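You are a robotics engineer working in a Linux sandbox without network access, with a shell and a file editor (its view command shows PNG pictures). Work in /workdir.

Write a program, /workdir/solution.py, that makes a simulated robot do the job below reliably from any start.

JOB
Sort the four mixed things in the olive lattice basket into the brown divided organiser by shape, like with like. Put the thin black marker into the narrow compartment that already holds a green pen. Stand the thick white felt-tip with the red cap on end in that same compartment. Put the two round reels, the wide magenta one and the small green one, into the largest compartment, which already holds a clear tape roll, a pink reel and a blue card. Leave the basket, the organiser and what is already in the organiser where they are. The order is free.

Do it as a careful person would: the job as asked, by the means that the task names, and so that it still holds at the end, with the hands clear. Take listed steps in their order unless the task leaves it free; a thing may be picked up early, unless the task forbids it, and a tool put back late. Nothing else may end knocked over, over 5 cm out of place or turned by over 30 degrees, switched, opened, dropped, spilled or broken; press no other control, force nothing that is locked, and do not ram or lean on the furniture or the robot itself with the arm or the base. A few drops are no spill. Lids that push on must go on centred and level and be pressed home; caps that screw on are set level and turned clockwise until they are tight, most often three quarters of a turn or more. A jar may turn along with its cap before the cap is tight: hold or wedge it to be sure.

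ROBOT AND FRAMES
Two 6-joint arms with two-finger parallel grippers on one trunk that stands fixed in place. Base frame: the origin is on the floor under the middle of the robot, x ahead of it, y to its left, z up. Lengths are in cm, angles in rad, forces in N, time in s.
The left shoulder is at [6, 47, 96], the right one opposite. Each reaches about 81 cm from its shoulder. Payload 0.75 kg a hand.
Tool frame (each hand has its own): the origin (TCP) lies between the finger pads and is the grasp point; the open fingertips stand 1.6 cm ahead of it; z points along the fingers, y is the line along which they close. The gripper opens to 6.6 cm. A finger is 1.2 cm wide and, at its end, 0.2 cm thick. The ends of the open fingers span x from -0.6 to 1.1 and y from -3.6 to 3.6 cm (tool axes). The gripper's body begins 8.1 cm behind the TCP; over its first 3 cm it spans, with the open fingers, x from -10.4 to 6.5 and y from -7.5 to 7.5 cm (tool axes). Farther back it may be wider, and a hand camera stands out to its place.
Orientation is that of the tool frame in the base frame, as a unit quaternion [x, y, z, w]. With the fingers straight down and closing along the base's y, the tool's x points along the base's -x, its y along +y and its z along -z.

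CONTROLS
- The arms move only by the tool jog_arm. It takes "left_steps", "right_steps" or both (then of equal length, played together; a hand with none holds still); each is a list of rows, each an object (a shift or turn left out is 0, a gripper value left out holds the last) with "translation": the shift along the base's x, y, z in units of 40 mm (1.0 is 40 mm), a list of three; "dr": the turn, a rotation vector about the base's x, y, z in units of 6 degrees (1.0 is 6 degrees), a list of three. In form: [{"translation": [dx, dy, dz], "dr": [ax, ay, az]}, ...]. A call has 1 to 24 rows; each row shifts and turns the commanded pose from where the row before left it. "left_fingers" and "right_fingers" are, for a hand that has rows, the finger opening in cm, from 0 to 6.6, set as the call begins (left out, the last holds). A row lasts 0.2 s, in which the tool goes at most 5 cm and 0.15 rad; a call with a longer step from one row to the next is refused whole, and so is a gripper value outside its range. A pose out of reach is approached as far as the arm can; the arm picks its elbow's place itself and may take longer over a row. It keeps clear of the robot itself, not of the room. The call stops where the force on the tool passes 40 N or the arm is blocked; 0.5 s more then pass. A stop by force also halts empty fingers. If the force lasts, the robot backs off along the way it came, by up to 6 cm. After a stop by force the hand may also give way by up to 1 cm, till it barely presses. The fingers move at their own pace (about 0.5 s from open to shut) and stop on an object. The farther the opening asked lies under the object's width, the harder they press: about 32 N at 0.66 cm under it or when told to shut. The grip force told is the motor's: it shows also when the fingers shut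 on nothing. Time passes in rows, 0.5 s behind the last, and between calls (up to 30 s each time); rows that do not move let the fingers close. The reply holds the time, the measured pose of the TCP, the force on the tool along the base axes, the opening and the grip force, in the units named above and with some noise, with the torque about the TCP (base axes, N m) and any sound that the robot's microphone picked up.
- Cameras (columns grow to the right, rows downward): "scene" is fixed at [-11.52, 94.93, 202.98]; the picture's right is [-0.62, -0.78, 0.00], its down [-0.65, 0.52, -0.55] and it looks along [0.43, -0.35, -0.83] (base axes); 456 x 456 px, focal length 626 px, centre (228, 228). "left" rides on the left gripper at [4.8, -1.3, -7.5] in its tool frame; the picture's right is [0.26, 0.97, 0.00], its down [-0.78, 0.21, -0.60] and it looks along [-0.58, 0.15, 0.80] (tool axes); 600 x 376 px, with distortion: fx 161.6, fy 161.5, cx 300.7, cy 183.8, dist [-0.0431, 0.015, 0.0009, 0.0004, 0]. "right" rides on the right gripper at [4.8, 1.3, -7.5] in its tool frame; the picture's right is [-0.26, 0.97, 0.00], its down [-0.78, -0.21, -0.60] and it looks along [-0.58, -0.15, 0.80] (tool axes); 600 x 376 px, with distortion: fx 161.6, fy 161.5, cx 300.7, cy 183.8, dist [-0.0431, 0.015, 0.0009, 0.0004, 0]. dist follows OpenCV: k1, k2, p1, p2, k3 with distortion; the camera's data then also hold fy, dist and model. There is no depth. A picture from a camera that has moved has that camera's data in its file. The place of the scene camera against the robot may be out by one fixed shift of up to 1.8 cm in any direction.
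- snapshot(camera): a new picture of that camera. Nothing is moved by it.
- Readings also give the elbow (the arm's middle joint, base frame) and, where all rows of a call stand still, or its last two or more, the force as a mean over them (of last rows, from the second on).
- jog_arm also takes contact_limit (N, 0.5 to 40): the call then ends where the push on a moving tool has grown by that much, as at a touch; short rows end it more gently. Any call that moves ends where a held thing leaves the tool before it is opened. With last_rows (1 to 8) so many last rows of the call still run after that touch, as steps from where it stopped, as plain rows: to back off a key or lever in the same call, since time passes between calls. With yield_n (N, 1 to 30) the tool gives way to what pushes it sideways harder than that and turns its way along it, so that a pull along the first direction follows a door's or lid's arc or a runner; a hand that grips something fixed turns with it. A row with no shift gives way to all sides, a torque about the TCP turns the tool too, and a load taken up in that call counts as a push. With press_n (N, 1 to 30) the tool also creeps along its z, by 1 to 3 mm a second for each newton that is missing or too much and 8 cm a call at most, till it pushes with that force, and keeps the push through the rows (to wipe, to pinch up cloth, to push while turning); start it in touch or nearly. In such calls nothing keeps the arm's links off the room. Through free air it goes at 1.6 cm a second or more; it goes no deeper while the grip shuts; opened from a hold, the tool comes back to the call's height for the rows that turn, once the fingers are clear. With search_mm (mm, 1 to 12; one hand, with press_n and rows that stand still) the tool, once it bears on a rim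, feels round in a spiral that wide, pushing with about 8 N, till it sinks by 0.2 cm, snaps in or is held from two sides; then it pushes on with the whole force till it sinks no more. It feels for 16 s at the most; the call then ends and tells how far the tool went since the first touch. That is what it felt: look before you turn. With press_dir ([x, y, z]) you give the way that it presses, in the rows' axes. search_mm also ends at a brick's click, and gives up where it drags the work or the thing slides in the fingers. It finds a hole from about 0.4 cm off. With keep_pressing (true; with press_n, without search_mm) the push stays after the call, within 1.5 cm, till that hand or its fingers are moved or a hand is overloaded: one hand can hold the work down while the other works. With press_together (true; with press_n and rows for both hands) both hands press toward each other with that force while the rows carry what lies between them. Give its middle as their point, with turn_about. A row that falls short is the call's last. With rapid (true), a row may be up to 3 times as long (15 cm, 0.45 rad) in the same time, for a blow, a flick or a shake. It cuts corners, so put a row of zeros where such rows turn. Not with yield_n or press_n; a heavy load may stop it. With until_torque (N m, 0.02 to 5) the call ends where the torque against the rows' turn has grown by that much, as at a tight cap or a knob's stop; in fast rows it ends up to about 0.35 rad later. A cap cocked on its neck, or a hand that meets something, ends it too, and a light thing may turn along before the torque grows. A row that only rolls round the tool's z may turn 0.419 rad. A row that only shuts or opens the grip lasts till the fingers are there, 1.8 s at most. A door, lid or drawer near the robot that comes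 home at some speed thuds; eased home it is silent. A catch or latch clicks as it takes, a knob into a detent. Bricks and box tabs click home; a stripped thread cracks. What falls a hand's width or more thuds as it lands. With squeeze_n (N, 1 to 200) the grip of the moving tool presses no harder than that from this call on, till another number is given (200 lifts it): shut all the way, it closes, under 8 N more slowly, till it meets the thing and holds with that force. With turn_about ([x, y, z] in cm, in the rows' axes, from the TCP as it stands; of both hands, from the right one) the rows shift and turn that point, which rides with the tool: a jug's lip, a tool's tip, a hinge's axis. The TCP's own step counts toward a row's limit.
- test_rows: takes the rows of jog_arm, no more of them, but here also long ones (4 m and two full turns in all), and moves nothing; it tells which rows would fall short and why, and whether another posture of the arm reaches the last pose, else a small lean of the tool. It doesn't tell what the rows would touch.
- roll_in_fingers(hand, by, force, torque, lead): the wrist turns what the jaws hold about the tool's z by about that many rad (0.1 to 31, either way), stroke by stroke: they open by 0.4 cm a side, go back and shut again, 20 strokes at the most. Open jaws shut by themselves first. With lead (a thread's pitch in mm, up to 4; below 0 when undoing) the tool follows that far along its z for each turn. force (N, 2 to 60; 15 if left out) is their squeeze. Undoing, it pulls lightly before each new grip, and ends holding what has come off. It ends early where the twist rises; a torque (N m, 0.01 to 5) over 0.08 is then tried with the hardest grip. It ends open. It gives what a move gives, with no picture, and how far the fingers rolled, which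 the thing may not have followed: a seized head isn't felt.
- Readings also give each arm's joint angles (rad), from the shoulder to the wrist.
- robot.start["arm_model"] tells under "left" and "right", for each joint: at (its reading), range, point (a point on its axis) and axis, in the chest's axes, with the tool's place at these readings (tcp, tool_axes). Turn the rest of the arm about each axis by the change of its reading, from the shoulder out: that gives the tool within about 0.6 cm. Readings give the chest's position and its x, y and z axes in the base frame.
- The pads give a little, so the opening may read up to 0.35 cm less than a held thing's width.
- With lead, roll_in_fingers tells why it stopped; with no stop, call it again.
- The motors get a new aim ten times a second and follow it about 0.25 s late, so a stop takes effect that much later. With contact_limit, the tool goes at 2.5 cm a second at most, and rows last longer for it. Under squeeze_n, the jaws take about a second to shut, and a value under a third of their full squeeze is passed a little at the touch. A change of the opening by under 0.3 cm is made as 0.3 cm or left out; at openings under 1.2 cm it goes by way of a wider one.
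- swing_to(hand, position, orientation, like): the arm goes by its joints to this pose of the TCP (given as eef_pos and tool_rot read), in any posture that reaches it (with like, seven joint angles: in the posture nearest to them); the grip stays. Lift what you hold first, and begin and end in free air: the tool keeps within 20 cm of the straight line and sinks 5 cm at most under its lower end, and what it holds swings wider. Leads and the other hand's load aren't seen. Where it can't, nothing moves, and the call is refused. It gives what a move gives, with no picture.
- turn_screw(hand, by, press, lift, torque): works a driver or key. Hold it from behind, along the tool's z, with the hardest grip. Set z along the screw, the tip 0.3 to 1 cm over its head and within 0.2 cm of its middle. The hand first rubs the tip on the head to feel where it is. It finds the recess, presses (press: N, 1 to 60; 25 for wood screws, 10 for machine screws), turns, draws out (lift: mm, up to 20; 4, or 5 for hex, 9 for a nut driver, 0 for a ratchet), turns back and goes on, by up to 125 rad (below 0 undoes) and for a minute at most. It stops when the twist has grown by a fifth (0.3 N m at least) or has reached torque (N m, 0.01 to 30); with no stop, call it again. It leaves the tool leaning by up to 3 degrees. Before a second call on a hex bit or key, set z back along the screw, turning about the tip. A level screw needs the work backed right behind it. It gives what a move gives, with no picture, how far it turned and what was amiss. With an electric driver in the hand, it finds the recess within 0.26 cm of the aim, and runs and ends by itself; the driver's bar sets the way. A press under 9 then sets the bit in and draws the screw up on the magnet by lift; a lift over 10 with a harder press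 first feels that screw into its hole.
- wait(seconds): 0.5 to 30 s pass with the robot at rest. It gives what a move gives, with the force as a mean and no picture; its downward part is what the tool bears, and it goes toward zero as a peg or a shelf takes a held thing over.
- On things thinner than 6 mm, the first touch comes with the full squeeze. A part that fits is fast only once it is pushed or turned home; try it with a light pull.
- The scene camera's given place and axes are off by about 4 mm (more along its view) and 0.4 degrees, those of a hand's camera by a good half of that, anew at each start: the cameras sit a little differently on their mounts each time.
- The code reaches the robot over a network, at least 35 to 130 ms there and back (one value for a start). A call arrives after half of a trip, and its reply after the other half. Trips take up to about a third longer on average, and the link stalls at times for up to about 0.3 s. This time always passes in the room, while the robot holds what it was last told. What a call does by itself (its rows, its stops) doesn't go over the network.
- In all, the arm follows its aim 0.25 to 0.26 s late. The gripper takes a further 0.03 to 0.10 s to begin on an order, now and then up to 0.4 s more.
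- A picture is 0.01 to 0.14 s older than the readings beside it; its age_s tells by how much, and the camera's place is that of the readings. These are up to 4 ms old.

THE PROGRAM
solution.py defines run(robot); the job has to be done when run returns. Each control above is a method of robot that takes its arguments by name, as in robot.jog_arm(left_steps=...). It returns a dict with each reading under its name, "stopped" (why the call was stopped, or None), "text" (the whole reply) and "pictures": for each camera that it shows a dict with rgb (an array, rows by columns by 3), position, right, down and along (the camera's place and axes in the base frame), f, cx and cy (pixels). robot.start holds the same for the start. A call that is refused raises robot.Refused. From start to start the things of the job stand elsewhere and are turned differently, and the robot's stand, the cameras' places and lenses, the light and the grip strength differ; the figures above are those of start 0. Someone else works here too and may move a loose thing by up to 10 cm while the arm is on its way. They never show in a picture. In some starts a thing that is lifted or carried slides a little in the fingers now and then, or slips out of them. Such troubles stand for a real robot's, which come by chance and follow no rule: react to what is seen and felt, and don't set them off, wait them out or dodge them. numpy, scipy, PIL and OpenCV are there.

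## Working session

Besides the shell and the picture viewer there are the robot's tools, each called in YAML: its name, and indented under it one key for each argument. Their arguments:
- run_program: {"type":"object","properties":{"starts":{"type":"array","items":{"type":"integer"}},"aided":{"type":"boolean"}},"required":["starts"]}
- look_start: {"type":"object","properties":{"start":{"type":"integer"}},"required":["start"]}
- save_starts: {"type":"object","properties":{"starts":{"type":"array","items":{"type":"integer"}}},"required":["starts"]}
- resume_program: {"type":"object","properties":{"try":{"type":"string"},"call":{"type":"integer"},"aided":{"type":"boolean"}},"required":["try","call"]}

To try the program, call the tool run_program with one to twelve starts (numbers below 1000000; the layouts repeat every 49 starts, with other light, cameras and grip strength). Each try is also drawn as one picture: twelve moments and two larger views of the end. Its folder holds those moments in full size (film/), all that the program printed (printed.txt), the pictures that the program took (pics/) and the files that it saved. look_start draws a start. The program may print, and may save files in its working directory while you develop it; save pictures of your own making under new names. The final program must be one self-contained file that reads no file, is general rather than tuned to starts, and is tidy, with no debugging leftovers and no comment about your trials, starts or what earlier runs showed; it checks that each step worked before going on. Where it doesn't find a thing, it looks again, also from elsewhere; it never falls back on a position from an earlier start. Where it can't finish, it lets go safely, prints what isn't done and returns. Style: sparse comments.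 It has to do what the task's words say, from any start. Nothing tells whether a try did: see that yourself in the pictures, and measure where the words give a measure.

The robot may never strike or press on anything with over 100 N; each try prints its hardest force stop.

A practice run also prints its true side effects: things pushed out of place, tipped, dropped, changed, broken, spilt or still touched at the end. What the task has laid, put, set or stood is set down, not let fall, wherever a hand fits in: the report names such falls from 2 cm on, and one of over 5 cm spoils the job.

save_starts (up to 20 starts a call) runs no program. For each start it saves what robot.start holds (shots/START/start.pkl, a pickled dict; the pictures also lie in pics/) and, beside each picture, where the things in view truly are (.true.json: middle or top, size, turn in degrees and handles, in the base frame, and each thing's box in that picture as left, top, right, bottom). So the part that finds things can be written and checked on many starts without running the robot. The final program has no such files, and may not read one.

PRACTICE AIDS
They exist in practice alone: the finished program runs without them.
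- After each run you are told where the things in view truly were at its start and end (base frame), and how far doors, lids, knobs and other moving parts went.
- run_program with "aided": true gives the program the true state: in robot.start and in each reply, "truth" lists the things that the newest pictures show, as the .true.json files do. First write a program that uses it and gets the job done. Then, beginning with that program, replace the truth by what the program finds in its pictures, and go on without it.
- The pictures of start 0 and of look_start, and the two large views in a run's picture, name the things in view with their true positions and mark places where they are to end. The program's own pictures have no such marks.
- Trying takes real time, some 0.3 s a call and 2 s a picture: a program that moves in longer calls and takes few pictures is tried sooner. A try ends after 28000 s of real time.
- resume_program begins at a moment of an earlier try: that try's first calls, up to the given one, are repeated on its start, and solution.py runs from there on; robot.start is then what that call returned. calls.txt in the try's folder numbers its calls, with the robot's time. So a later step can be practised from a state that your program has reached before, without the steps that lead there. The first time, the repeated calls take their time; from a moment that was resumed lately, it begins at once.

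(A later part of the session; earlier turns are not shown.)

```bash
cd /workdir && cat src/k_job.py
```

```text
# ---------------------------------------------------------------- the job

SCAN = [(45, 47), (45, -47), (40, 15), (40, -15), (35, 75), (35, -75), (60, 35), (60, -35), (58, 65), (58, -65)]


class Job:
    def __init__(self, robot):
        self.room = Room(robot)
        self.placed = set()
        self.last_place, self.doubted = {}, {}

    # -- getting about

    def park(self, *arms):
        for arm in arms:
            if apart(arm.tool(), arm.home) > 8:
                arm.sync()
                arm.follow(route(self.room, arm, arm.home))

    def travel(self, arm, goal):
        self.park(*[other for other in self.room.arms if other is not arm])
        arm.sync()
        arm.follow(route(self.room, arm, goal))

    def overlook(self, p, turn=0.0):
        """A picture from above the point."""
        options = []
        for arm, lean in itertools.product(self.room.arms, np.arange(0, 1.1, 0.1)):
            out = unit(np.r_[p[:2] - arm.shoulder[:2], 0])
            z = out * np.sin(lean) - UP * np.cos(lean)
            tool = pose(np.r_[p[:2] - 20 * z[:2], TABLE + 19], axes(rot(turn * UP) @ -out, z))
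            options.append((strain(arm, [tool]) + lean + 0.003 * apart(arm.tool(), tool), arm, tool))
        cost, arm, tool = min(options, key=first)
        if np.isinf(cost):
            return None
        self.travel(arm, tool)
        if arm.width < 6 and not arm.held:
            arm.fingers(6.6)
        return self.room.view(arm)

    # -- finding

    def container_views(self):
        room = self.room
        self.park(*room.arms)
        yield room.view(room.scene)
        for spot in SCAN:
            yield self.overlook(np.array(spot))
            yield room.view(room.scene)

    def find_container(self, box):
        room = self.room
        for view in self.container_views():
            if view and room.find_container(view, box):
                above = self.overlook(box.pose[:3, 3])
                if above and (room.track(above, box, 0.7) or room.find_container(above, box)):
                    return
        raise Trouble(f"the {box.name} is not to be found")

    def survey(self, p, turn=0.0):
        """A picture from above the point, with the containers near it checked."""
        view = self.overlook(p, turn)
        for box in (self.room.organiser, self.room.basket):
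            if view and np.linalg.norm(box.pose[:2, 3] - p[:2]) < 16 and self.room.track(view, box) is False:
                self.find_container(box)
                view = self.overlook(p, turn)
        return view

    def places_to_search(self, thing):
        room = self.room
        near = self.last_place.get(thing, room.basket.pose[:3, 3])
        yield from (near, room.basket.pose[:3, 3], room.organiser.pose[:3, 3])
        self.park(*room.arms)
        for _, xy, _ in room.spots(room.view(room.scene), thing, near, 30)[:2]:
            yield xy
        for a in np.arange(5) * 0.4 * np.pi:
            yield near + 17 * heading(a)

    def find(self, thing):
        room, thing.pose = self.room, None
        for least, turn in ((0.8, 0.0), (0.7, 1.3)):
            for place in self.places_to_search(thing):
                view = self.survey(place, turn)
                if view and room.find_thing(view, thing, place, least):
                    self.update(view, place)
                if thing.pose is not None:
                    return
        raise Trouble(f"the {thing.name} is not to be found")

    def update(self, view, place):
        """Checks on the loose things round the place."""
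        room = self.room
        for thing in room.things:
            if thing in self.placed or thing is view.owner.held:
                continue
            if thing.pose is not None and np.linalg.norm(thing.pose[:2, 3] - place[:2]) < 14:
                if room.track(view, thing, 0.7) is False:
                    thing.pose = None
            if thing.pose is None:
                room.find_thing(view, thing, place, 0.85)
            if thing.pose is not None:
                self.last_place[thing] = thing.pose[:3, 3]

    # -- handling

    def confirm(self, view, item, least):
        """Makes sure that the item is still in its place. A doubt that a survey has cleared is not raised again."""
        before = item.pose
        if item in self.doubted and np.linalg.norm(gap(self.doubted[item], before)[:3]) < 0.7:
            least = 0.3
        if self.room.track(view, item, least) is False or np.linalg.norm(gap(before, item.pose)[:3]) > 1.5:
            self.doubted[item] = before
            raise Trouble(f"the {item.name} seems to have been moved")

    def take(self, arm, thing, grip):
        room = self.room
        self.travel(arm, shifted(grip.tool, HOVER * UP))
        arm.fingers(grip.opening)
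        for lift in (HOVER, 3.0):
            arm.reach(shifted(grip.tool, lift * UP), tolerance=0.4, tries=2)
            view = room.view(arm)
            self.confirm(view, thing, 0.55)
            for other in room.lying(thing, room.organiser, *self.placed, *self.doubted):
                if lift == HOVER and other.gap(thing.pose[:3, 3]) < 6:
                    self.confirm(view, other, 0.45)
            grip = min(thing.grips(), key=lambda g: apart(g.tool, grip.tool) + abs(g.opening - grip.opening))
            if standing_risk(room, grip.tool, grip.opening) > TOO_RISKY:
                raise Trouble(f"the way to the {thing.name} is not free")
        arm.reach(shifted(grip.tool, 1.4 * UP), tolerance=0.15)
        short = arm.reach(grip.tool, tries=3)
        if np.linalg.norm(short) > 0.55:
            raise Trouble(f"the fingers did not get down round the {thing.name}")
        arm.fingers(0)
        if not -0.6 < arm.width - grip.width < 0.5:
            arm.fingers(grip.opening)
            raise Trouble(f"the fingers missed the {thing.name}")
        out = thing.pose[:3, 2] * np.sign(thing.pose[2, 2]) if room.stowed(thing) and isinstance(thing, Pen) else UP
        arm.held, arm.hold_seen, self.doubted = thing, True, {}
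        arm.hold = shifted(inv(grip.tool) @ thing.pose, short @ grip.tool[:3, :3] * (1, 0, 1))
        arm.reach(shifted(grip.tool, HOVER * out), tolerance=1, tries=1)
        room.view(arm)

    def let_go(self, arm, floor):
        """Opens the fingers. A reel that clings to the finger in its hole is pressed off on the floor."""
        room, thing, tool, width = self.room, arm.held, arm.tool(), arm.width
        arm.held, thing.pose = None, tool @ arm.hold
        self.last_place[thing] = thing.pose[:3, 3]
        room.belief.loosen(thing, 0.5 * FLAT)
        arm.fingers(width + 0.15 + thing.release)
        if not thing.clings:
            return
        hanging = shifted(arm.hold, (0, np.sign(arm.hold[1, 3]) * (arm.width - width) / 2, 0))
        drop = apply(thing.pose, thing.points)[:, 2].min() - floor
        for press in (0.3, 0.5, 0.7, 0.9):
            arm.reach(shifted(tool, UP), tolerance=0.3, tries=2)
            match, seen = arm.fit_hold(room.view(arm), thing, hanging, 2 * SNUG, 4)
            if match < 0.7 or np.linalg.norm(gap(hanging, seen)[:3]) > 0.5:
                return
            arm.reach(shifted(tool, -(drop + press) * UP), tolerance=0.2, tries=2)

    def lay_down(self, arm, lowering):
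        """Lays the held thing where it can be taken afresh."""
        room, thing = self.room, arm.held
        tool = best_layby(room, lowering, arm, arm.hold, arm.width)[1]
        if tool is None:
            tool = flat_pose(*room.basket.pose[:2, 3], 0, TABLE + 0.6) @ thing.level(arm.hold) @ inv(arm.hold)
            tool = min((pose(tool[:3, 3], rot(a * UP) @ tool[:3, :3]) for a in np.arange(12) * np.pi / 6),
                       key=lambda t: reach_cost(arm, t) + standing_risk(room, t, arm.width))
        self.travel(arm, shifted(tool, 4 * UP))
        view = room.view(arm)
        room.track(view, room.basket if room.basket.covers(tool[:3, 3]) else room.organiser)
        points = np.r_[apply(arm.hold, thing.points), finger_points(round(arm.width, 1))]
        floor = room.floor_at(tool[:3, 3])
        tool = shifted(tool, (floor + 0.1 - apply(tool, points)[:, 2].min()) * UP)
        arm.reach(shifted(tool, 1.4 * UP), tolerance=0.2)
        arm.reach(tool, tolerance=0.15, tries=2)
        self.let_go(arm, floor)
        arm.reach(shifted(tool, 5 * UP), tolerance=1, tries=1)
        thing.pose = None

    def descend(self, arm, lowering, way):
        """Lowers the held thing along the way and lets go. If anything is amiss it backs out and returns False."""
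        room, thing = self.room, arm.held

        def go(level, tolerance=0.15, tries=4):
            tool = lowering.tool(way.turn, way.places[level], arm.hold)
            off = arm.reach(tool, thing.lead(arm.hold), tolerance, tries)
            landed = level >= last - 1 and -0.9 < off[2] < 0
            return np.linalg.norm(off[:2] if landed else off) < 0.45

        def look(for_organiser=False):
            lost = room.track(room.view(arm), room.organiser) is False and for_organiser
            return not lost and np.abs(apply(arm.hold, thing.ends) - apply(way.hold, thing.ends)).max() < 0.6

        last = len(way.places) - 1
        levels = sorted({0, min(5, last), last, *range(7, last, 2)})
        if not look(for_organiser=True):
            return False
        for i, level in enumerate(levels):
            if not go(level) or level in (5, 9, 13) and not (look() and go(level)):
                for back in levels[:i][::-1]:
                    go(back, 0.3, 2)
                return False
        tools = [lowering.tool(way.turn, way.places[level], arm.hold) for level in levels[-2::-1]]
        self.let_go(arm, TABLE + lowering.support)
        self.placed.add(thing)
        for tool in [arm.tool() @ pose(-4.5 * UP)] if isinstance(thing, Pen) else tools:
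            if tool[2, 3] > arm.tool()[2, 3] + 0.3:
                arm.reach(tool, tolerance=0.35, tries=2)
        return True

    def stow(self, arm, lowering):
        room = self.room
        for _ in range(4):
            way = lowering.plan(arm, arm.hold, arm.width + 0.15)
            if way.cost > TOO_RISKY:
                break
            top = lowering.tool(way.turn, way.places[0], arm.hold)
            if arm.held.dark:
                self.travel(arm, against_table(room, arm, top))
                room.view(arm)
            if not arm.hold_seen:
                break
            self.travel(arm, top)
            if self.descend(arm, lowering, way):
                return
            if room.track(room.view(arm), room.organiser) is False:
                self.find_container(room.organiser)
        self.lay_down(arm, lowering)

    # -- the whole

    def check(self):
        """Looks into the organiser, from several sides if need be, and strikes off what is not in its place."""
        room = self.room

        def accounted_for(thing, view):
            released = thing.pose
            if not thing.dark:
                return room.find_settled(view, thing) or room.find_thing(view, thing, released[:3, 3], 0.7)
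            # It does not show in the dark slot, so it is looked for round the organiser instead.
            if room.find_thing(view, thing, released[:3, 3], 0.9) and room.organiser.covers(thing.pose[:3, 3]):
                thing.pose = released
            return True

        unseen = [thing for thing in room.things if thing in self.placed]
        for spot, turn in (((-5, 0, 0), 0), ((-11, -2, 0), 0.9), ((-2, -1, 0), -0.9)):
            view = self.survey(apply(room.organiser.pose, spot), turn) if unseen else None
            unseen = [thing for thing in unseen if not (view and accounted_for(thing, view))]
        for thing in unseen:
            thing.pose = None
        self.placed = set(filter(self.in_place, self.placed))

    def in_place(self, thing):
        return self.room.stowed(thing) and (not isinstance(thing, FeltTip) or abs(thing.pose[2, 2]) > 0.85)

    def sort_one(self, thing):
        room = self.room
        if thing.pose is not None:
            self.update(self.survey(thing.pose[:3, 3]), thing.pose[:3, 3])
        if thing.pose is None:
            self.find(thing)
        if self.in_place(thing):
            self.placed.add(thing)
            return
        lowering = Lowering(room, thing)
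        cost, arm, grip = best_grip(room, thing, lowering)
        if cost > thing.par + 2.5:
            easiest, giver, handy = best_grip(room, thing)
            if giver and easiest + best_layby(room, lowering, giver, inv(handy.tool) @ thing.pose, handy.width)[0] < cost - 2:
                self.take(giver, thing, handy)
                return self.lay_down(giver, lowering)
        if arm is None:
            raise Trouble(f"there is no safe grip on the {thing.name}")
        self.take(arm, thing, grip)
        self.stow(arm, lowering)
        if thing in self.placed:
            self.check()

    def recover(self):
        """Gets both hands empty and clear."""
        for arm in self.room.arms:
            thing = arm.held
            if thing and arm.width < 0.4:
                arm.held, thing.pose = None, None
                self.last_place[thing] = apply(arm.tool(), TIP)
            if arm.tool()[2, 3] < TABLE + 12:
                arm.rise(6)
            if arm.held:
                self.lay_down(arm, Lowering(self.room, thing))

    def attempt(self, step, *arguments):
        try:
            step(*arguments)
            return True
        except Exception as trouble:
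            print(f"Note: {trouble}.")
            return False

    def begin(self):
        room = self.room
        view = room.view(room.scene)
        found = [room.find_container(view, box) for box in (room.organiser, room.basket)]
        room.map_table(view)
        for box, seen in zip((room.organiser, room.basket), found):
            above = self.overlook(box.pose[:3, 3]) if seen else None
            if not (above and room.track(above, box, 0.7)):
                box.pose = None
                self.find_container(box)
        room.map_table(view)

    def sort(self):
        room = self.room
        if self.attempt(self.begin):
            for rounds, thing in itertools.product((6, 4), room.things):
                for _ in range(rounds):
                    if thing not in self.placed and not self.attempt(self.sort_one, thing):
                        self.attempt(self.recover) or self.attempt(self.recover)
        for arm in room.arms:
            if arm.held:
                self.attempt(self.let_go, arm, room.floor_at(arm.tool()[:3, 3]))
            self.attempt(self.park, arm)


def run(robot):
    job = Job(robot)
    job.sort()
    for thing in job.room.things:
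        if thing not in job.placed:
            print(f"Not done: the {thing.name} is not in its place.")
```

```bash
cd /workdir && cat src/i_room.py src/j_plan.py
```

```text
# ---------------------------------------------------------------- looking at the room

TRUNK = ((-20, -55, 70), (16, 55, 82))
STAND = (((-8, -8, 0), (8, 8, 72)), ((-22, -22, 0), (22, 22, 6)))
SNUG = np.array([0.1, 0.06, 0.1, 0.03, 0.025, 0.02])
SLID = np.array([0.7, 0.15, 0.7, 0.1, 0.25, 0.06])


class Room:
    def __init__(self, robot):
        self.robot = robot
        self.arms = [Arm(robot, "left"), Arm(robot, "right")]
        self.scene = SceneCamera(robot)
        self.organiser, self.basket, self.things = Organiser(), Basket(), [MagentaReel(), GreenReel(), FeltTip(), Marker()]
        self.items = [self.organiser, self.basket] + self.things
        self.belief = Belief(self.arms + [self.scene] + self.items)
        self.belief.loosen(self.scene, [1.0] * 3 + [0.007] * 3)
        for arm in self.arms:
            self.belief.loosen(arm, np.radians([0.7, 0.6, 0.6, 2.2, 2.2, 2.5]))
        self.clutter = self.top = None

    def lying(self, *but):
        return [item for item in self.items
                if item.pose is not None and item not in but and all(item is not arm.held for arm in self.arms)]

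    def gap(self, p, *but):
        return np.min([box_gap(p, *TRUNK)] + [item.gap(p) for item in self.lying(*but)], axis=0)

    def clutter_gap(self, p):
        return both(self.clutter[map_cells(p)], p[..., 2] - TABLE - 13)

    def floor_at(self, xy):
        return TABLE + max([0] + [box.floor for box in self.lying(*self.things) if box.covers(xy)])

    def nearest_arm(self, p):
        return min(self.arms, key=lambda arm: np.linalg.norm(arm.shoulder[:2] - p[:2]))

    def view(self, owner):
        reply = self.robot.snapshot(camera=owner.name)
        view = View(reply["pictures"][owner.name])
        if owner is self.scene:
            view.attach(owner)
            view.hide([hull for arm in self.arms for hull in arm.hulls()] + [corners(*b) for b in (TRUNK,) + STAND])
            return view
        owner.read_camera(view.given_place)
        travelled = np.sqrt(0.05 + np.abs(owner.joints - owner.looked_from).max())
        self.belief.loosen(owner, travelled * np.radians([0.15, 0.2, 0.2, 0.5, 0.5, 0.5]))
        owner.looked_from = owner.joints
        if not owner.held and len(owner.mount_fits) < 7:
            owner.calibrate(view)
        view.attach(owner)
        blot_fingers(view, owner.width, owner.mount)
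        if owner.held:
            self.see_held(view, owner)
        return view

    def assess(self, view, item, tries=4):
        return self.belief.assess(view, item, lambda p: self.gap(p, item), tries)

    def track(self, view, item, least=0.6):
        """Refines the item's pose. True if it is seen about where expected, None if that place is out of sight."""
        self.belief.loosen(item, 0.02 * FLAT)
        match, adopt = self.assess(view, item, 10)
        if match is None:
            return None
        if match < 0.9 and self.choose(view, item, [(0, item.pose, FLAT, 16)], max(match + 0.08, least + 0.1)):
            return True
        if match > least:
            adopt()
        return bool(match > least)

    def choose(self, view, item, guesses, least):
        """Takes the best of the guesses (bonus, pose, spread, tries) if the picture bears it out."""
        kept = item.pose, self.belief.cov.copy()
        best = None
        for bonus, item.pose, spread, tries in guesses:
            self.belief.restart(item, spread)
            match, adopt = self.assess(view, item, tries)
            if match is not None and match > least and (best is None or match + bonus > best[0]):
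                best = match + bonus, item.pose, self.belief.cov.copy(), adopt
        item.pose, self.belief.cov = best[1:3] if best else kept
        if best:
            best[3]()
            if isinstance(item, Container) and kept[0] is not None:
                self.carry_contents(item, kept[0])
        return best is not None

    def carry_contents(self, box, before):
        moved = box.pose @ inv(before)
        for thing in self.lying(self.organiser, self.basket):
            if box.covers(apply(moved, thing.pose[:3, 3])):
                thing.pose = moved @ thing.pose
                self.belief.loosen(thing, 0.2 * FLAT)

    def find_container(self, view, box):
        other = self.basket if box is self.organiser else self.organiser
        plain = view.without(other.placed_hulls() if other.pose is not None else [])
        guesses = [(0, at, FLAT * (0.7, 0.7, 1, 1, 1, 0.5), 3) for at in container_guesses(plain, box)]
        return self.choose(view, box, guesses, 0.72)

    def spots(self, view, thing, middle, reach, level=0.0):
        if thing.dark:
            view = view.without([hull for box in self.lying(*self.things) for hull in box.placed_hulls()])
        return patches(view, thing, middle[:2], reach, level)

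    def stances(self, thing):
        return [(-0.05, self.organiser.pose @ at, 0.4 * ANYHOW, 24) for at in thing.stances]

    def find_thing(self, view, thing, middle, least=0.8):
        """Looks for the thing round the middle: lying flat, or else at any slant or in or on the organiser."""
        def possible(guesses):
            return [guess for guess in guesses
                    if walls_gap(apply(inv(self.organiser.pose) @ guess[1], 0.6 * thing.points)).min() > -0.2]

        spots = [(contrast, xy, self.floor_at(xy), along) for contrast, xy, along in self.spots(view, thing, middle, 16)]
        flat = possible((contrast, at, FLAT * (0.6, 0.6, 1, 1, 1, 1), 6)
                        for contrast, *spot in spots for at in thing.lying(*spot))
        if self.choose(view, thing, flat, 0.85):
            return True
        spots = spots[:2] + [(contrast, xy, TABLE + RIM, along)
                             for contrast, xy, along in self.spots(view, thing, middle, 16, RIM)[:2]
                             if self.organiser.covers(xy)]
        slanted = possible((contrast - 0.05, at, ANYHOW, 16) for contrast, *spot in spots for at in thing.slanted(*spot))
        return self.choose(view, thing, flat + slanted + self.stances(thing), least)

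    def find_settled(self, view, thing):
        """Looks for the thing where it should have come to rest in the organiser."""
        frame = self.organiser.pose
        guesses = [(-0.1 * i, frame @ at, spread, 24)
                   for i, (at, spread) in enumerate(thing.settled(inv(frame) @ thing.pose, self.support(thing)[0]))]
        return self.choose(view, thing, guesses, 0.6) or self.choose(view, thing, self.stances(thing), 0.6)

    def stowed(self, thing):
        """Whether the thing's low end is down in its compartment."""
        if thing not in self.lying():
            return False
        ends = apply(inv(self.organiser.pose) @ thing.pose, [UP * thing.length / 2, -UP * thing.length / 2])
        low = ends[np.argmin(ends[:, 2])]
        return polygon_gap(low, thing.compartment) < 0.3 and low[2] < RIM - 2

    def support(self, thing):
        """The height and the place, in the organiser, of what the thing is to rest on."""
        for other in self.things:
            if other is not thing and isinstance(other, Reel) and isinstance(thing, Reel) and self.stowed(other):
                at = inv(self.organiser.pose) @ other.pose
                if at[2, 3] < FLOOR + 1.5:
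                    return apply(at, other.points)[:, 2].max(), at[:2, 3]
        return FLOOR, thing.target[0]

    def see_held(self, view, arm):
        """Measures how the held thing sits in the fingers, then takes it out of the view."""
        thing = arm.held
        points = apply(arm.tool() @ arm.hold, thing.points)
        before_organiser = view.sees(points) & ~view.without(self.organiser.placed_hulls()).sees(points)
        if not (thing.dark and before_organiser.any()):
            match, hold = arm.fit_hold(view, thing, arm.hold, SNUG, 4)
            slid_match, slid = arm.fit_hold(view, thing, arm.hold, SLID, 24)
            if slid_match > max(0.8, 0.54 + 0.5 * match):
                match, hold = slid_match, slid
            if match > 0.7:
                arm.hold = hold
            arm.hold_seen = match > 0.45
        blot(view, apply(inv(arm.mount) @ arm.hold, thing.points))

    def map_table(self, view):
        """Notes how far each spot is inside the clear table top, and how far from whatever else stands there."""
        def depth(mask):
            return CELL * (cv2.distanceTransform(mask, cv2.DIST_L2, 5) - cv2.distanceTransform(1 - mask, cv2.DIST_L2, 5))

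        rgb, seen = from_above(view, TABLE)
        ground = on_level(MAP, TABLE)
        boxes = self.lying(*self.things)
        shown = sample(np.ones_like(view.free), view.project(ground)) > 0.99
        hidden = shown & ~view.without([h for box in boxes for h in box.placed_hulls(solid=True)], 5).sees(ground)
        pale = bare(rgb) & seen
        beyond = sum((pale & (rgb.min(axis=2) > 0.75))[map_cells(MAP * share)] for share in np.arange(0.3, 1, 0.02))
        clutter = np.uint8((beyond >= 4) & ~hidden & ~bare(rgb))
        self.clutter = -depth(cv2.morphologyEx(clutter, cv2.MORPH_OPEN, np.ones((7, 7))))
        smooth = cv2.blur(rgb, (3, 3))
        top = np.uint8(pale & (smooth[..., 0] < 1.05 * smooth[..., 2]))
        if boxes:
            cells = map_cells(np.concatenate([apply(box.pose, at_height(box.outline, 0)) for box in boxes]))
            cv2.fillConvexPoly(top, cv2.convexHull(np.int32(cells[::-1]).T.copy()), 1)
            parts = cv2.connectedComponents(top, connectivity=4)[1]
            top = np.uint8(parts == parts[map_cells(boxes[0].pose[:3, 3])])
        self.top = depth(cv2.morphologyEx(top, cv2.MORPH_CLOSE, np.ones((7, 7))))


# ---------------------------------------------------------------- planning

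HOVER = 7.0
TOO_RISKY = 25.0
# A way into the organiser: the tool's orientation and the leading point's places there, and the hold it is meant for.
Descent = namedtuple("Descent", "cost turn places hold")


def risk(clearance):
    return np.exp(np.minimum((0.3 - clearance) / 0.15, 30))


def strain(arm, tools):
    """The cost of being near a joint's limit, or so stretched that friction reads as a large force."""
    joints = np.array([arm.solve(tool) for tool in tools])
    room = min(map(joint_room, joints))
    stretch = np.interp(joints[:, 2].min(), (0.4, 0.7, 0.85, 1.1), (5, 2.3, 0.6, 0))
    return 2 * np.exp(-room / 0.08) + stretch if room > 0 else np.inf


def hand_risk(room, tool, width, *but):
    body = apply(tool, BODY_POINTS)
    return (risk(room.gap(apply(tool, finger_points(round(width, 1))), *but).min())
            + risk(min(room.gap(body).min(), body[:, 2].min() - TABLE) - 0.5)
            + 3 / (1 + np.exp(room.clutter_gap(body).min() / 1.5)))


def reach_cost(arm, tool):
    return strain(arm, [tool, shifted(tool, HOVER * UP)])


def standing_risk(room, tool, opening, *but):
    return max(hand_risk(room, shifted(tool, lift * UP), opening, *but) for lift in (0, 1.5))


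def spread_out(cost):
    """The least cost of getting to each cell by a small step aside."""
    for axis in (0, 1):
        padded = np.pad(np.swapaxes(cost, 0, axis), ((3, 3), (0, 0)), constant_values=np.inf)
        cost = np.swapaxes(np.min([padded[i:len(padded) - 6 + i] + 0.002 * (i - 3) ** 2 for i in range(7)], 0), 0, axis)
    return cost


class Lowering:
    """Finds the roomiest way down into a thing's compartment, with the hand's orientation kept."""
    LEVEL, ABOVE = 3, 9.8

    def __init__(self, room, thing):
        self.room, self.thing, self.costs = room, thing, {}
        box = room.organiser
        field = box.field
        self.support, target = room.support(thing)
        for other in room.things:
            if other is not thing and room.stowed(other) and isinstance(other, Pen):
                at = inv(other.pose) @ box.pose
                field = np.minimum(field, box.tabulate(lambda p: other.own_gap(apply(at, p))))
        # Gaps for the thing and for the fingers. The ribbon lies loose on the rim and gets the widest berth.
        self.fields = np.minimum(field, box.ribbon_field - 0.1), np.minimum(field - 0.1, box.ribbon_field - 0.35)
        x, y = [np.arange(lo, hi, box.STEP) for lo, hi in zip(*thing.window)]
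        self.cells = np.stack(np.meshgrid(x, y, indexing="ij"), -1)
        self.drops = np.arange(0.15, self.ABOVE - self.support, self.LEVEL * box.STEP)
        self.off_target = 0.5 * np.sum((self.cells - target) ** 2, axis=2, keepdims=True) / thing.target[1] ** 2

    def end_cost(self, base):
        """The cost of letting go at each cell and level, if the lowest level has the leading point at base."""
        fall = self.drops - self.drops[0] + base[2] - self.support - self.thing.rest
        return self.off_target + np.interp(fall, self.thing.falls, self.thing.fall_costs, right=np.inf)

    def clearance(self, parts, levels):
        """The least gap of the thing's and the fingers' points, for each cell of the window and each level."""
        box = self.room.organiser
        least = np.full(self.cells.shape[:2] + (levels,), 3, np.float32)
        nx, ny, _ = least.shape
        for points, field in zip(parts, self.fields):
            cells = np.rint((points + np.r_[self.cells[0, 0], 0] - box.CORNER) / box.STEP).astype(int)
            cells[:, 2] = np.maximum(cells[:, 2], 0)
            for i, j, k in cells[np.all((cells >= 0) & (cells < np.array(field.shape) - (nx, ny, 0)), axis=1)]:
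                block = field[i:i + nx, j:j + ny, k:k + self.LEVEL * levels:self.LEVEL]
                np.minimum(least[..., :block.shape[2]], block, out=least[..., :block.shape[2]])
        return least

    def way_down(self, parts, base):
        costs = 0.25 * risk(self.clearance(parts, len(self.drops)))
        for level in range(len(self.drops) - 2, -1, -1):
            costs[..., level] += spread_out(costs[..., level + 1])
        total = costs + self.end_cost(base)
        *cell, end = np.unravel_index(np.argmin(total), total.shape)
        places = []
        for level in range(end, len(self.drops)):
            if places:
                steps = (self.cells - self.cells[tuple(cell)]) / self.room.organiser.STEP
                aside = np.where(np.abs(steps).max(axis=2) < 3.5, 0.002 * np.sum(steps ** 2, axis=2), np.inf)
                cell = np.unravel_index(np.argmin(costs[..., level] + aside), aside.shape)
            places.insert(0, np.r_[self.cells[tuple(cell)], self.drops[level] - self.drops[0]])
        return total.min(), np.array(places)

    def tool(self, turn, place, hold):
        return self.room.organiser.pose @ pose(place, turn) @ pose(-self.thing.lead(hold))

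    def plan(self, arm, hold, width, shortlist=8):
        thing = self.thing
        width = round(width + thing.release, 1)
        own = apply(hold, thing.points) - thing.lead(hold)
        fingers = finger_points(width) - thing.lead(hold)
        options = []
        for turn, cost in thing.attitudes(hold):
            base = (self.support + self.drops[0] - (own @ turn[2]).min()) * UP
            end = self.tool(turn, base + np.r_[thing.target[0], 0], hold)
            cost += strain(arm, [end, shifted(end, self.drops[-1] * UP)])
            if cost < TOO_RISKY and end[2, 2] < -0.1:
                parts = [points @ turn.T + base for points in (own, fingers)]
                low = [points[points[:, 2] < 9][::2] for points in parts]
                rough = np.min(risk(self.clearance(low, 9)) + self.end_cost(base)[..., :9])
                rough += risk(self.room.gap(apply(end, BODY_POINTS[::4]) + UP).min())
                options.append((cost + rough, cost, turn, base, parts))
        best = Descent(np.inf, None, None, hold)
        for _, cost, turn, base, parts in sorted(options, key=first)[:shortlist]:
            way_cost, places = self.way_down(parts, base)
            tools = [self.tool(turn, place, hold) for place in places[::-3] + base]
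            cost += way_cost + strain(arm, tools) + max(hand_risk(self.room, t, width, *self.room.items) for t in tools)
            if cost < best.cost:
                best = Descent(cost, turn, places + base, hold)
        return best

    def cost(self, arm, grip):
        hold = inv(grip.tool) @ self.thing.pose
        axis = hold[:3, 2] * np.sign(hold[:3, 2] @ (1, 2, 4))
        key = (arm.name,) + tuple(np.round(np.r_[hold[:3, 3], 2 * axis], 1))
        if key not in self.costs:
            self.costs[key] = self.plan(arm, hold, grip.width, shortlist=4).cost
        return self.costs[key]


def best_grip(room, thing, lowering=None, limit=TOO_RISKY):
    """The cheapest (cost, arm, grip); with a lowering, the way into the compartment counts too."""
    best = limit, None, None
    arms = [arm for arm in room.arms if np.linalg.norm(thing.pose[:3, 3] - arm.shoulder) < 84]
    options = [(grip.cost + reach_cost(arm, grip.tool), arm, grip) for grip in thing.grips() for arm in arms]
    for cost, arm, grip in sorted(options, key=first):
        if cost + 0.3 > best[0]:
            break
        cost += standing_risk(room, grip.tool, grip.opening)
        if lowering and cost < best[0]:
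            cost += lowering.cost(arm, grip)
        best = min(best, (cost, arm, grip), key=first)
    return best


def best_layby(room, lowering, arm, hold, width):
    """The cheapest (cost, tool pose) at which to lay the thing down, so that it can be taken better."""
    thing, best = lowering.thing, (2 * TOO_RISKY, None)
    between = (room.basket.pose[:3, 3] + room.organiser.pose[:3, 3]) / 2
    spots = [xy for xy in MAP[::4, ::4][room.top[::4, ::4] > 3] if not room.organiser.covers(xy)
             and (room.basket.covers(xy) or np.linalg.norm(xy - between[:2]) < 24)]
    spots.sort(key=lambda xy: np.linalg.norm(xy - between[:2]) - 20 * room.basket.covers(xy))
    kept, tried = thing.pose, set()
    for xy, turn in itertools.product(spots, np.radians(np.arange(0, 360, 20))):
        at = flat_pose(*xy, turn, room.floor_at(xy)) @ thing.level(hold)
        tool, points = shifted(at @ inv(hold), 0.25 * UP), apply(at, thing.points)
        key = tuple(np.round(np.r_[xy, at[:3, 2]], 1))
        if key in tried or room.top[map_cells(points)].min() < 1.8:
            continue
        cost = reach_cost(arm, tool) + risk(room.gap(points, thing).min() - 0.4)
        if cost < 2 and cost + standing_risk(room, tool, width + thing.release, thing) < 2:
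            tried.add(key)
            thing.pose = at
            later, taker, _ = best_grip(room, thing, lowering, min(best[0] - cost - 0.1, TOO_RISKY))
            if taker:
                best = cost + later, tool
                if best[0] < thing.par + 1.5:
                    break
    thing.pose = kept
    return best


def against_table(room, arm, tool):
    """A pose near this one from which the camera sees the held thing against the bare table."""
    def cost(t):
        eye = apply(t, arm.mount[:3, 3])
        ends = apply(t @ arm.hold, arm.held.ends)
        ground = eye + (ends - eye) * (TABLE - eye[2]) / np.minimum(ends[:, 2:] - eye[2], -0.1)
        sight = np.linspace(ends, ground, 12).reshape(-1, 3)
        dim = (room.top[map_cells(ground)].min() < 2 or room.gap(sight).min() < 2
               or any(room.organiser.covers(p) for p in ground))
        return 4 * dim + strain(arm, [t]) + hand_risk(room, t, arm.width) + 0.02 * apart(arm.tool(), t)

    return min((shifted(tool, r * heading(a) + 2 * UP) for r in (7, 12, 18) for a in np.arange(12) * np.pi / 6), key=cost)


def route(room, arm, goal):
    """Joint angles along a way to the goal that keeps the hand and what it holds above everything."""
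    start = arm.tool()
    begin, end = arm.solve(start), arm.solve(goal)
    points = [BODY_POINTS[::3], finger_points(round(arm.width, 1))[::3]]
    middle = arm.hold[:3, 3] if arm.held else TIP
    points = np.concatenate(points + ([apply(arm.hold, arm.held.points[::3])] if arm.held else []))

    def clearance(tool):
        p = apply(tool, points)
        return min(room.gap(p).min(), p[:, 2].min() - TABLE, room.clutter_gap(p).min() + 1)

    def raised(tool, lift):
        wrist = apply(tool, -HAND * UP) + lift * UP - arm.shoulder
        reach = np.sqrt(max(59.6 ** 2 - wrist[2] ** 2, 0))
        return shifted(tool, lift * UP - unit(wrist * (1, 1, 0)) * max(np.hypot(*wrist[:2]) - reach, 0))

    count = 2 + int(max(np.abs(end - begin).max() / 0.1, np.linalg.norm(gap(start, goal)[:3]) / 2))
    shares = np.linspace(0, 1, count)
    margins = np.min([np.full(count, 2.5), clearance(start) - 0.3 + 0.5 * np.arange(count),
                      clearance(goal) - 0.3 + 0.5 * np.arange(count)[::-1]], axis=0)
    for straight in (1, 0.5, 0):
        tools = [forward(arm.shoulder, begin + s * (end - begin)) for s in shares]
        tools = [shifted(t, straight * ((1 - s) * apply(start, middle) + s * apply(goal, middle) - apply(t, middle)))
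                 for t, s in zip(tools, shares)]
        needs = [next((lift for lift in range(24) if clearance(shifted(t, lift * UP)) > m), 24)
                 for t, m in zip(tools, margins)]
        lifts = np.max(needs - 0.7 * np.maximum(np.abs(np.arange(count)[:, None] - np.arange(count)) - 1, 0), axis=1)
        steps = ([(start, lift) for lift in np.arange(0, lifts[0], 2)] + list(zip(tools, lifts))
                 + [(goal, lift) for lift in np.arange(0, lifts[-1], 2)[::-1]])
        path = np.array([arm.solve(raised(*step)) for step in steps])
        if min(map(joint_room, path)) > min(joint_room(begin), 0) - 0.08 and np.abs(np.diff(path, axis=0)).max() < 0.45:
            return path[1:]
    raise Trouble("there is no way for the hand")
```

```bash
cd /workdir && cat src/d_items.py src/f_belief.py src/g_search.py
```

```text
# ---------------------------------------------------------------- the items of the job

# A way to take a thing: the tool's pose, the opening before and after, and how much it is to be avoided.
Grip = namedtuple("Grip", "tool opening width cost")


def pinch(point, x, z, depth):
    """The tool pose that has the point between the fingers, depth behind their tips."""
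    return pose(point, axes(x, z)) @ pose(depth * UP - TIP)


class Item:
    """Something with a pose in the room, an outline (edges) and a signed distance (own_gap)."""
    pose = None
    roughness = 1.0

    def nudge(self, d):
        if self.pose is not None:
            self.pose = nudged(self.pose, d)

    def gap(self, p):
        return self.own_gap(apply(inv(self.pose), p))


class Container(Item):
    def covers(self, xy):
        return polygon_gap(apply(inv(self.pose), np.r_[xy[:2], TABLE]), self.outline) < 0

    def placed_hulls(self, solid=False):
        block = [np.r_[at_height(self.outline, 0), at_height(self.outline, self.height)]]
        return [apply(self.pose, hull) for hull in self.hulls() + (block if solid else [])]


class Organiser(Container):
    name = "organiser"
    outline, height, floor = OUTER, RIM, FLOOR
    edges = staticmethod(organiser_edges)
    CORNER, STEP = np.array([-16.0, -9.0, 0.0]), 0.15

    def __init__(self):
        x, y, self.heights = [np.arange(lo, hi, self.STEP) for lo, hi in zip(self.CORNER, (12, 16, 15))]
        self.ground = np.stack(np.meshgrid(x, y, indexing="ij"), -1)
        self.field, self.ribbon_field = self.tabulate(organiser_gap), self.tabulate(ribbon_gap)

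    def tabulate(self, gap_of):
        return np.stack([np.float32(gap_of(on_level(self.ground, z))) for z in self.heights], -1)

    def hulls(self):
        return [np.r_[at_height(OUTER, 0), at_height(OUTER, RIM)], CARD] + [corners(*box) for box in STICKS]

    def own_gap(self, p):
        cell = np.rint((p - self.CORNER) / self.STEP).astype(np.int32)
        inside = np.clip(cell, 0, np.array(self.field.shape) - 1)
        beyond = np.abs(cell - inside).max(axis=-1) * self.STEP
        return self.field[inside[..., 0], inside[..., 1], inside[..., 2]] + beyond


class Basket(Container):
    """Its frame lies on the table under its middle, y toward the wider end."""
    name = "basket"
    height, floor = 4.6, 0.3
    roughness = 3.0
    HALF = np.array([(5.2, -10.8), (6.3, -10.1), (6.8, -8.6), (8.95, 5.8), (8.85, 8.0), (7.9, 9.9), (6.1, 10.9)])
    outline = np.r_[HALF, HALF[::-1] * (-1, 1)]

    def hulls(self):
        """The solid bands at the top and at the foot of the lattice."""
        def level(side, z):
            return at_height(np.array(side) * (0.89 + 0.11 * z / self.height), z)

        return [np.r_[level(side, low), level(side, high)]
                for side in sides(self.outline) for low, high in ((0.3, 1.0), (3.3, self.height))]

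    def own_gap(self, p):
        side = polygon_gap(p, self.outline) + 0.8 * np.clip(1 - p[..., 2] / self.height, 0, 1)
        return both(np.abs(side + 0.15) - 0.2, p[..., 2] - self.height)

    def edges(self, eye):
        edges = Edges()
        for a, b in sides(self.outline):
            out = unit([b[1] - a[1], a[0] - b[0], 0])
            if (out - UP / self.height) @ (eye - np.r_[a, self.height]) < 0:
                edges.add_line(np.r_[a, self.height - 0.3], np.r_[b, self.height - 0.3], OLIVE, 0.5)
            else:
                edges.add_line(np.r_[a, 0.1] - out, np.r_[b, 0.1] - out, OLIVE, 0.5)
        return edges


class Thing(Item):
    """A loose thing, round about its z axis. Its parts are drums: from z, to z, radius, colour."""
    hole = patch_at = 0.0
    dark = clings = False
    stances = ()

    def __init__(self):
        self.length = self.parts[-1][1] - self.parts[0][0]
        self.radius = max(part[2] for part in self.parts)
        self.ends = np.array([UP, -UP]) * max(self.length / 2, self.radius)
        self.points = np.concatenate([ring(self.radius, z, int(8 + 8 * self.radius))
                                      for z in np.linspace(-0.5, 0.5, int(2 + self.length / 0.6)) * self.length])

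    def own_gap(self, p):
        r = np.hypot(p[..., 0], p[..., 1])
        return both(span(r, self.hole or -9, self.radius), np.abs(p[..., 2]) - self.length / 2)

    def edges(self, eye):
        edges = Edges()
        away = np.hypot(eye[0], eye[1])
        for low, high, radius, colour in self.parts:
            middle = UP * (low + high) / 2
            for z in (low, high):
                p = ring(radius, z, int(16 + 16 * radius))
                near = np.sum((p * (1, 1, 0)) * (eye - p), axis=1) > 0
                end = abs(z) > self.length / 2 - 0.1
                p = p[near != (end and (eye[2] - z) * (z - middle[2]) > 0)]
                if end or colour is RED:
                    edges.add_facing(p, np.cross(UP, p), (middle - p) * (1 if end else UP), eye, colour)
            if self.hole and abs(eye[2]) > 0.4 * away:
                p = ring(self.hole, np.sign(eye[2]) * self.length / 2, 28)
                edges.add_facing(p, np.cross(UP, p), p * (1, 1, 0), eye, colour)
            if not self.hole and away > 1.2 * radius:
                for turn in np.arccos(radius / away) * np.array([1, -1]):
                    out = radius * heading(np.arctan2(eye[1], eye[0]) + turn)
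                    edges.add_facing(line(out + UP * low, out + UP * high, 0.4), UP, -out, eye, colour)
        return edges


class Reel(Thing):
    compartment, window = LARGE, ((-4.6, -2.2), (0.8, 2.2))
    release = 0.7
    falls, fall_costs = (0, 1.5, 1.8, 2.2, 3.7, 4.4), (0, 0.15, 0.4, 2.5, 4, 25)

    def lying(self, xy, floor, along):
        return [pose((*xy, floor + self.length / 2))]

    def slanted(self, xy, floor, along):
        return [pose((*xy, floor + self.length))] + [pose((*xy, floor + self.radius), axes(UP, heading(a)))
                                                     for a in np.arange(6) * np.pi / 6]

    def level(self, hold):
        """The pose in which it lies at the origin with the hand above it."""
        return pose(self.rest * UP, axes(np.array([1.0, 0, 0]), -np.sign(hold[2, 2]) * UP))

    def settled(self, at, support):
        """Likely resting poses in the organiser after a release at that pose, each with its spread."""
        return [(pose((*at[:2, 3], support + self.rest)), 0.6 * FLAT), (shifted(at, -0.7 * UP), 0.6 * ANYHOW)]

    def lead(self, hold):
        return hold[:3, 3]

    def grips(self):
        middle, axis = self.pose[:3, 3], self.pose[:3, 2] * np.sign(self.pose[2, 2])
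        if axis[2] < 0.6:
            up = unit(UP - axis * axis[2])
            for way, lean in itertools.product((1, -1), (-0.5, -0.25, 0, 0.25, 0.5)):
                z = rot(lean * axis) @ -up
                tool = pinch(middle - z * self.radius, way * np.cross(axis, z), z, 1.5)
                yield Grip(tool, self.length + 1.4, self.length, 1 + abs(lean))
            return
        for turn, lean in itertools.product(np.radians(np.arange(0, 360, 15)), (0, -0.25, 0.25, -0.5, 0.5)):
            x, y, _ = axes(heading(turn), -axis).T
            z = rot(lean * y) @ -axis
            for aside, depth, opening, width, cost in self.pinches:
                tool = pinch(middle + axis * self.length / 2 + aside * y, x, z, depth - 0.2 * abs(lean))
                yield Grip(tool, opening, width, cost + 3 * lean ** 2)

    def attitudes(self, hold):
        """Tool orientations over the organiser, each with its cost."""
        tilts = [np.zeros(3)] + [t * heading(a) for t in (0.2, 0.4, 0.6) for a in np.arange(8) * np.pi / 4]
        for tilt, turn in itertools.product(tilts, np.radians(np.arange(0, 360, 15))):
            r = rot(tilt) @ axes(heading(turn), -UP)
            yield r, 0.5 * tilt @ tilt + 2 * min(1 - (r @ hold[:3, 2])[2] ** 2, 0.4)


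class MagentaReel(Reel):
    """Too wide for the compartment with fingers round it, so one finger goes into its hole."""
    name, tint, patch = "magenta reel", "magenta", (6.0, 6.0)
    parts, hole = [(-0.8, 0.8, 3.0, MAGENTA)], 1.1
    pinches, clings = [(1.9, 0.9, 3.05, 2.0, 0), (-1.9, 0.9, 3.05, 2.0, 0)], True
    rest, target, par = 0.8, ((-2.6, -0.9), 2.0), 4.0


class GreenReel(Reel):
    name, tint, patch = "green reel", "green", (3.2, 3.2)
    parts, hole = [(-1.0, 1.0, 1.6, GREEN)], 0.55
    pinches = [(0, 1.3, 4.6, 3.2, 0), (0, 1.3, 4.0, 3.2, 0.2)]
    rest, target, par = 1.0, ((-2.0, -0.3), 1.5), 1.0


class Pen(Thing):
    """Taken near one end by a leaning hand, and stood in the slot so that it tips away from the ribbon."""
    compartment, window = SLOT, ((-11.4, -2.2), (-9.6, 3.4))
    release, rest = 1.0, 0.15

    def lying(self, xy, floor, along):
        return [pose((*xy, floor + self.radius), axes(UP, way * along)) @ pose(-self.patch_at * UP)
                for way in ((1, -1) if self.patch_at else (1,))]

    def slanted(self, xy, floor, along):
        return [shifted(at, UP) for at in self.lying(xy, floor, along)]

    def level(self, hold):
        return pose(self.radius * UP, axes(-UP, (1, 0, 0)) @ axes(hold[2, :3], UP).T)

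    def settled(self, at, support):
        return [(at, 0.4 * ANYHOW)]

    def top(self, hold):
        """The direction, in the tool frame, toward the end that is held."""
        return hold[:3, 2] * np.sign((TIP - hold[:3, 3]) @ hold[:3, 2])

    def lead(self, hold):
        return hold[:3, 3] - self.top(hold) * self.length / 2

    def grips(self):
        middle, axis = self.pose[:3, 3], self.pose[:3, 2]
        up = unit(UP - axis * axis[2])
        for (along, cost), lean, spare in itertools.product(self.pinches, np.radians([-25, 0, 15, 22, 30, 38, 46]),
                                                            (1.7, 0.9)):
            foot = -np.sign(along) * axis
            depth = (self.radius - self.tip_lift - 0.48 * abs(np.sin(lean))) / np.cos(lean)
            tool = pinch(middle + along * axis, -foot, foot * np.sin(lean) - up * np.cos(lean), depth)
            yield Grip(tool, 2 * self.radius + spare, 2 * self.radius, cost + 3 * (lean - 0.42) ** 2)

    def attitudes(self, hold):
        for (outward, lean, cost), turn in itertools.product(self.leans, np.radians(np.arange(0, 360, 10))):
            upright = axes(heading(turn), (-outward, -lean, 1))
            yield upright @ axes(np.array([0.0, 1.0, 0.0]), self.top(hold)).T, cost


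class FeltTip(Pen):
    name, tint, patch, patch_at = "white felt-tip", "red", (1.8, 4.8), 4.3
    parts = [(-6.72, -5.95, 0.85, RED), (-5.95, 1.8, 0.85, WHITE), (2.0, 6.68, 0.9, RED)]
    pinches, tip_lift = [(1.0, 0), (3.0, 1.0), (5.0, 2.5), (-1.5, 2.0), (-3.5, 2.0)], 0.2
    leans, target, par = [(0.03, 0.18, 0)], ((-10.9, -1.75), 0.2), 4.2
    falls, fall_costs = (0, 0.2, 1.0, 2.5), (0, 0.05, 4, 25)
    # In the slot it stands in the corner, or has slid to a slant.
    stances = [pose(middle, axes(heading(0), way * np.array(axis))) for way in (1, -1)
               for middle, axis in (((-11.2, -3.0, 7.3), (-0.03, -0.1, 1)), ((-11.0, -0.9, 5.4), (0, -0.79, 0.61)))]


class Marker(Pen):
    name, tint, patch = "black marker", "black", (1.1, 7.6)
    parts, dark = [(-3.8, 3.8, 0.53, DARK)], True
    pinches, tip_lift = [(2.7, 0), (-2.7, 0), (3.05, 0.8), (-3.05, 0.8), (0.5, 4)], 0.05
    leans = [(0.02, 0.2, 0), (0.02, 0.1, 0.3), (0.02, 0.35, 0.2), (0.15, 0.15, 0.3), (-0.15, 0.15, 0.4)]
    target, par = ((-10.9, 0.7), 0.7), 2.0
    falls, fall_costs = (0, 0.2, 1.1, 1.6), (0, 0.05, 2, 25)


# ---------------------------------------------------------------- what is known of the room

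FLAT = np.array([1.0, 1.0, 0.03, 0.004, 0.004, 0.15])
ANYHOW = np.array([1.5, 1.5, 1.0, 0.3, 0.3, 0.3])


class Belief:
    """A Kalman filter over the errors of the arms, of the scene camera and of the items' poses."""

    def __init__(self, members):
        self.slots = {member: np.arange(6 * i, 6 * i + 6) for i, member in enumerate(members)}
        self.cov = np.zeros((6 * len(members),) * 2)

    def loosen(self, member, sigma):
        self.cov[self.slots[member], self.slots[member]] += np.square(sigma)

    def restart(self, member, sigma):
        self.cov[self.slots[member]] = self.cov[:, self.slots[member]] = 0
        self.loosen(member, sigma)

    def assess(self, view, item, hidden_by, tries, reach=4.0):
        """Fits the item's outline to the view. Returns the match (None out of sight) and a call to adopt it."""
        slots = np.r_[self.slots[view.owner], self.slots[item]]

        def seen(x):
            return inv(view.owner.camera(view.joints, x[:6])) @ nudged(item.pose, x[6:])

        def edges(eye):
            found = item.edges(eye)
            return found.keep(unhidden(apply(item.pose, found.p), apply(item.pose, eye), hidden_by))

        eye = apply(inv(item.pose), view.place[:3, 3])
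        if view.sees(apply(item.pose, edges(eye).p)).sum() < min(0.25 * len(item.edges(eye).p), 30):
            return None, None
        values, vectors = np.linalg.eigh(self.cov)
        root = vectors * np.sqrt(np.maximum(values, 0))
        jac = np.stack([gap(seen(np.zeros(12)), seen(1e-4 * e)) / 1e-4 for e in np.eye(12)], 1)
        modes = root @ np.linalg.svd(jac @ root[slots], full_matrices=False)[2].T
        u, match, cov = fit(view, edges, lambda u: seen(modes[slots] @ u), np.ones(6), tries, reach, item.roughness)

        def adopt():
            for member, slot in self.slots.items():
                member.nudge(modes[slot] @ u)
            self.cov -= modes @ (np.eye(6) - cov) @ modes.T

        return match - 0.004 * u @ u, adopt


# ---------------------------------------------------------------- searching a picture

CELL = 0.5
MAP = np.stack(np.meshgrid(np.arange(5, 105, CELL), np.arange(-125, 125, CELL), indexing="ij"), -1)


def map_cells(p):
    cell = np.rint((p[..., :2] - MAP[0, 0]) / CELL).astype(int)
    cell = np.clip(cell, 0, np.array(MAP.shape[:2]) - 1)
    return cell[..., 0], cell[..., 1]


def balanced(view):
    """The picture in shares of its brightest colourless surface."""
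    rgb = cv2.GaussianBlur(view.rgb, (0, 0), 0.6)
    low = rgb.min(axis=2)
    return rgb / np.median(rgb[low >= np.percentile(low, 92)], axis=0)


def from_above(view, z):
    """The balanced colours of the level z on the map, and where they are in sight."""
    p = on_level(MAP, z)
    return sample(balanced(view), view.project(p)), view.sees(p)


def bare(rgb):
    """Where a map shows plain pale surface, lit or in shadow."""
    low, high = rgb.min(axis=2), rgb.max(axis=2)
    rough = cv2.morphologyEx(low, cv2.MORPH_BLACKHAT, np.ones((5, 5), np.uint8)) > 0.12
    return (low > np.maximum(0.78 * high, 0.3)) & (cv2.blur(np.float32(rough), (5, 5)) < 0.15)


def peaks(score, apart, count):
    score, found = score.copy(), []
    for _ in range(count):
        found.append(np.unravel_index(np.argmax(score), score.shape))
        cv2.circle(score, (int(found[-1][1]), int(found[-1][0])), int(apart), -9, -1)
    return found


def disc_mean(img, weight, inner, outer):
    r = np.arange(-outer, outer + CELL, CELL)
    r = np.hypot(r, r[:, None])
    kernel = np.float32((r >= inner) & (r <= outer))
    weight = np.float32(weight)
    return cv2.filter2D(np.float32(img) * weight, -1, kernel) / (cv2.filter2D(weight, -1, kernel) + 0.2 * kernel.sum())


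def container_seeds(view, count=6):
    """Middles of the busy patches of a container's size that have bare surface round them."""
    rgb, seen = from_above(view, TABLE + 3)
    busy = ~bare(rgb)
    score = disc_mean(busy, seen, 0, 10) * disc_mean(~busy, seen, 13, 17)
    score[np.hypot(MAP[..., 0] - 6, np.abs(MAP[..., 1]) - 47) > 78] = 0
    return [MAP[cell] for cell in peaks(score, 8 / CELL, count)]


def container_guesses(view, item, count=4):
    """Poses at which the container's outline meets the most edges."""
    middle = np.r_[(item.outline.min(axis=0) + item.outline.max(axis=0)) / 2, 0]
    shifts = np.array(list(itertools.product(np.arange(-5, 5.1, 0.5), repeat=2)))
    slopes = np.dstack([cv2.GaussianBlur(g, (0, 0), 1.0) * view.free[..., None] for g in view.slope])
    guesses = []
    for seed, yaw in itertools.product(container_seeds(view), np.radians(np.arange(0, 360, 6))):
        at = flat_pose(*seed, yaw) @ pose(-middle)
        edges = item.edges(apply(inv(at), view.place[:3, 3]))
        edges.keep(slice(None, None, 3))
        uv = view.project(apply(at, edges.p))
        t = unit(view.project(apply(at, edges.p + 0.05 * edges.t)) - uv)
        moved = view.project(at_height(seed + shifts, TABLE + 4)) - view.project(np.r_[seed, TABLE + 4])
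        cell = np.clip(np.rint(uv + moved[:, None]).astype(int), 0, np.array(slopes.shape[1::-1]) - 1)
        weights = np.c_[edges.colour * t[:, 1:], -edges.colour * t[:, :1]]
        score = np.clip(np.einsum("snc,nc->sn", slopes[cell[..., 1], cell[..., 0]], weights), -0.02, 0.06).mean(axis=1)
        guesses.append((score.max(), shifted(at, np.r_[shifts[np.argmax(score)], 0])))
    best = []
    for _, at in sorted(guesses, key=lambda g: -g[0]):
        if len(best) < count and all(np.abs(gap(at, other) / (2, 2, 1, 1, 1, 0.25)).max() > 1 for other in best):
            best.append(at)
    return best


def tint_of(view, tint):
    """How strongly each pixel has this tint, from 0 to 1."""
    r, g, b = np.moveaxis(np.log(balanced(view) + 0.05), 2, 0)
    return np.clip({"magenta": np.minimum(r, b + 0.2) - g,
                    "green": 1.3 * (g - r),
                    "red": 1.2 * (r - g - 1.5 * np.abs(b - g)),
                    "black": -0.6 * (r + 0.4 + 0.3 * np.maximum(r - b - 0.3, 0))}[tint], 0, 1)


def patches(view, thing, middle, reach, height, count=4):
    """Contrast, middle and direction of the places that look most like the thing's coloured patch."""
    step = 0.2
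    tint = tint_of(view, thing.tint)
    across, along = (np.array(thing.patch) / step).astype(int)
    grid = np.stack(np.meshgrid(*[np.arange(-reach, reach, step)] * 2, indexing="ij"), -1)
    turns = np.radians(np.arange(0, 180, 10 if along > across else 180))
    scores, spots = [], []
    for turn in turns:
        p = apply(flat_pose(*middle, turn), on_level(grid, height + 1.4))
        uv = view.project(p)
        seen = np.float32(sample(view.free, uv) > 0.99)
        level = sample(tint, uv) * seen

        def mean(rows, columns):
            return cv2.blur(level, (columns, rows)) / np.maximum(cv2.blur(seen, (columns, rows)), 0.6)

        around = [np.roll(mean(along, 3), side * (across // 2 + 4), 1) for side in (1, -1)]
        around += [np.roll(mean(4, across), side * (along // 2 + 5), 0) for side in (1, -1)]
        scores.append(mean(int(0.85 * along), int(0.75 * across)) - (np.max(around, 0) + np.mean(around, 0)) / 2)
        spots.append(p[..., :2])
    found = []
    for score, p, turn in zip(scores, spots, turns):
        found += [(score[cell], p[cell], heading(turn)) for cell in peaks(score, 2 / step, count)]
    best = []
    for patch in sorted(found, key=lambda f: -f[0]):
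        if patch[0] > 0.08 and all(np.linalg.norm(patch[1] - other[1]) > 3 for other in best):
            best.append(patch)
    return best[:count]
```

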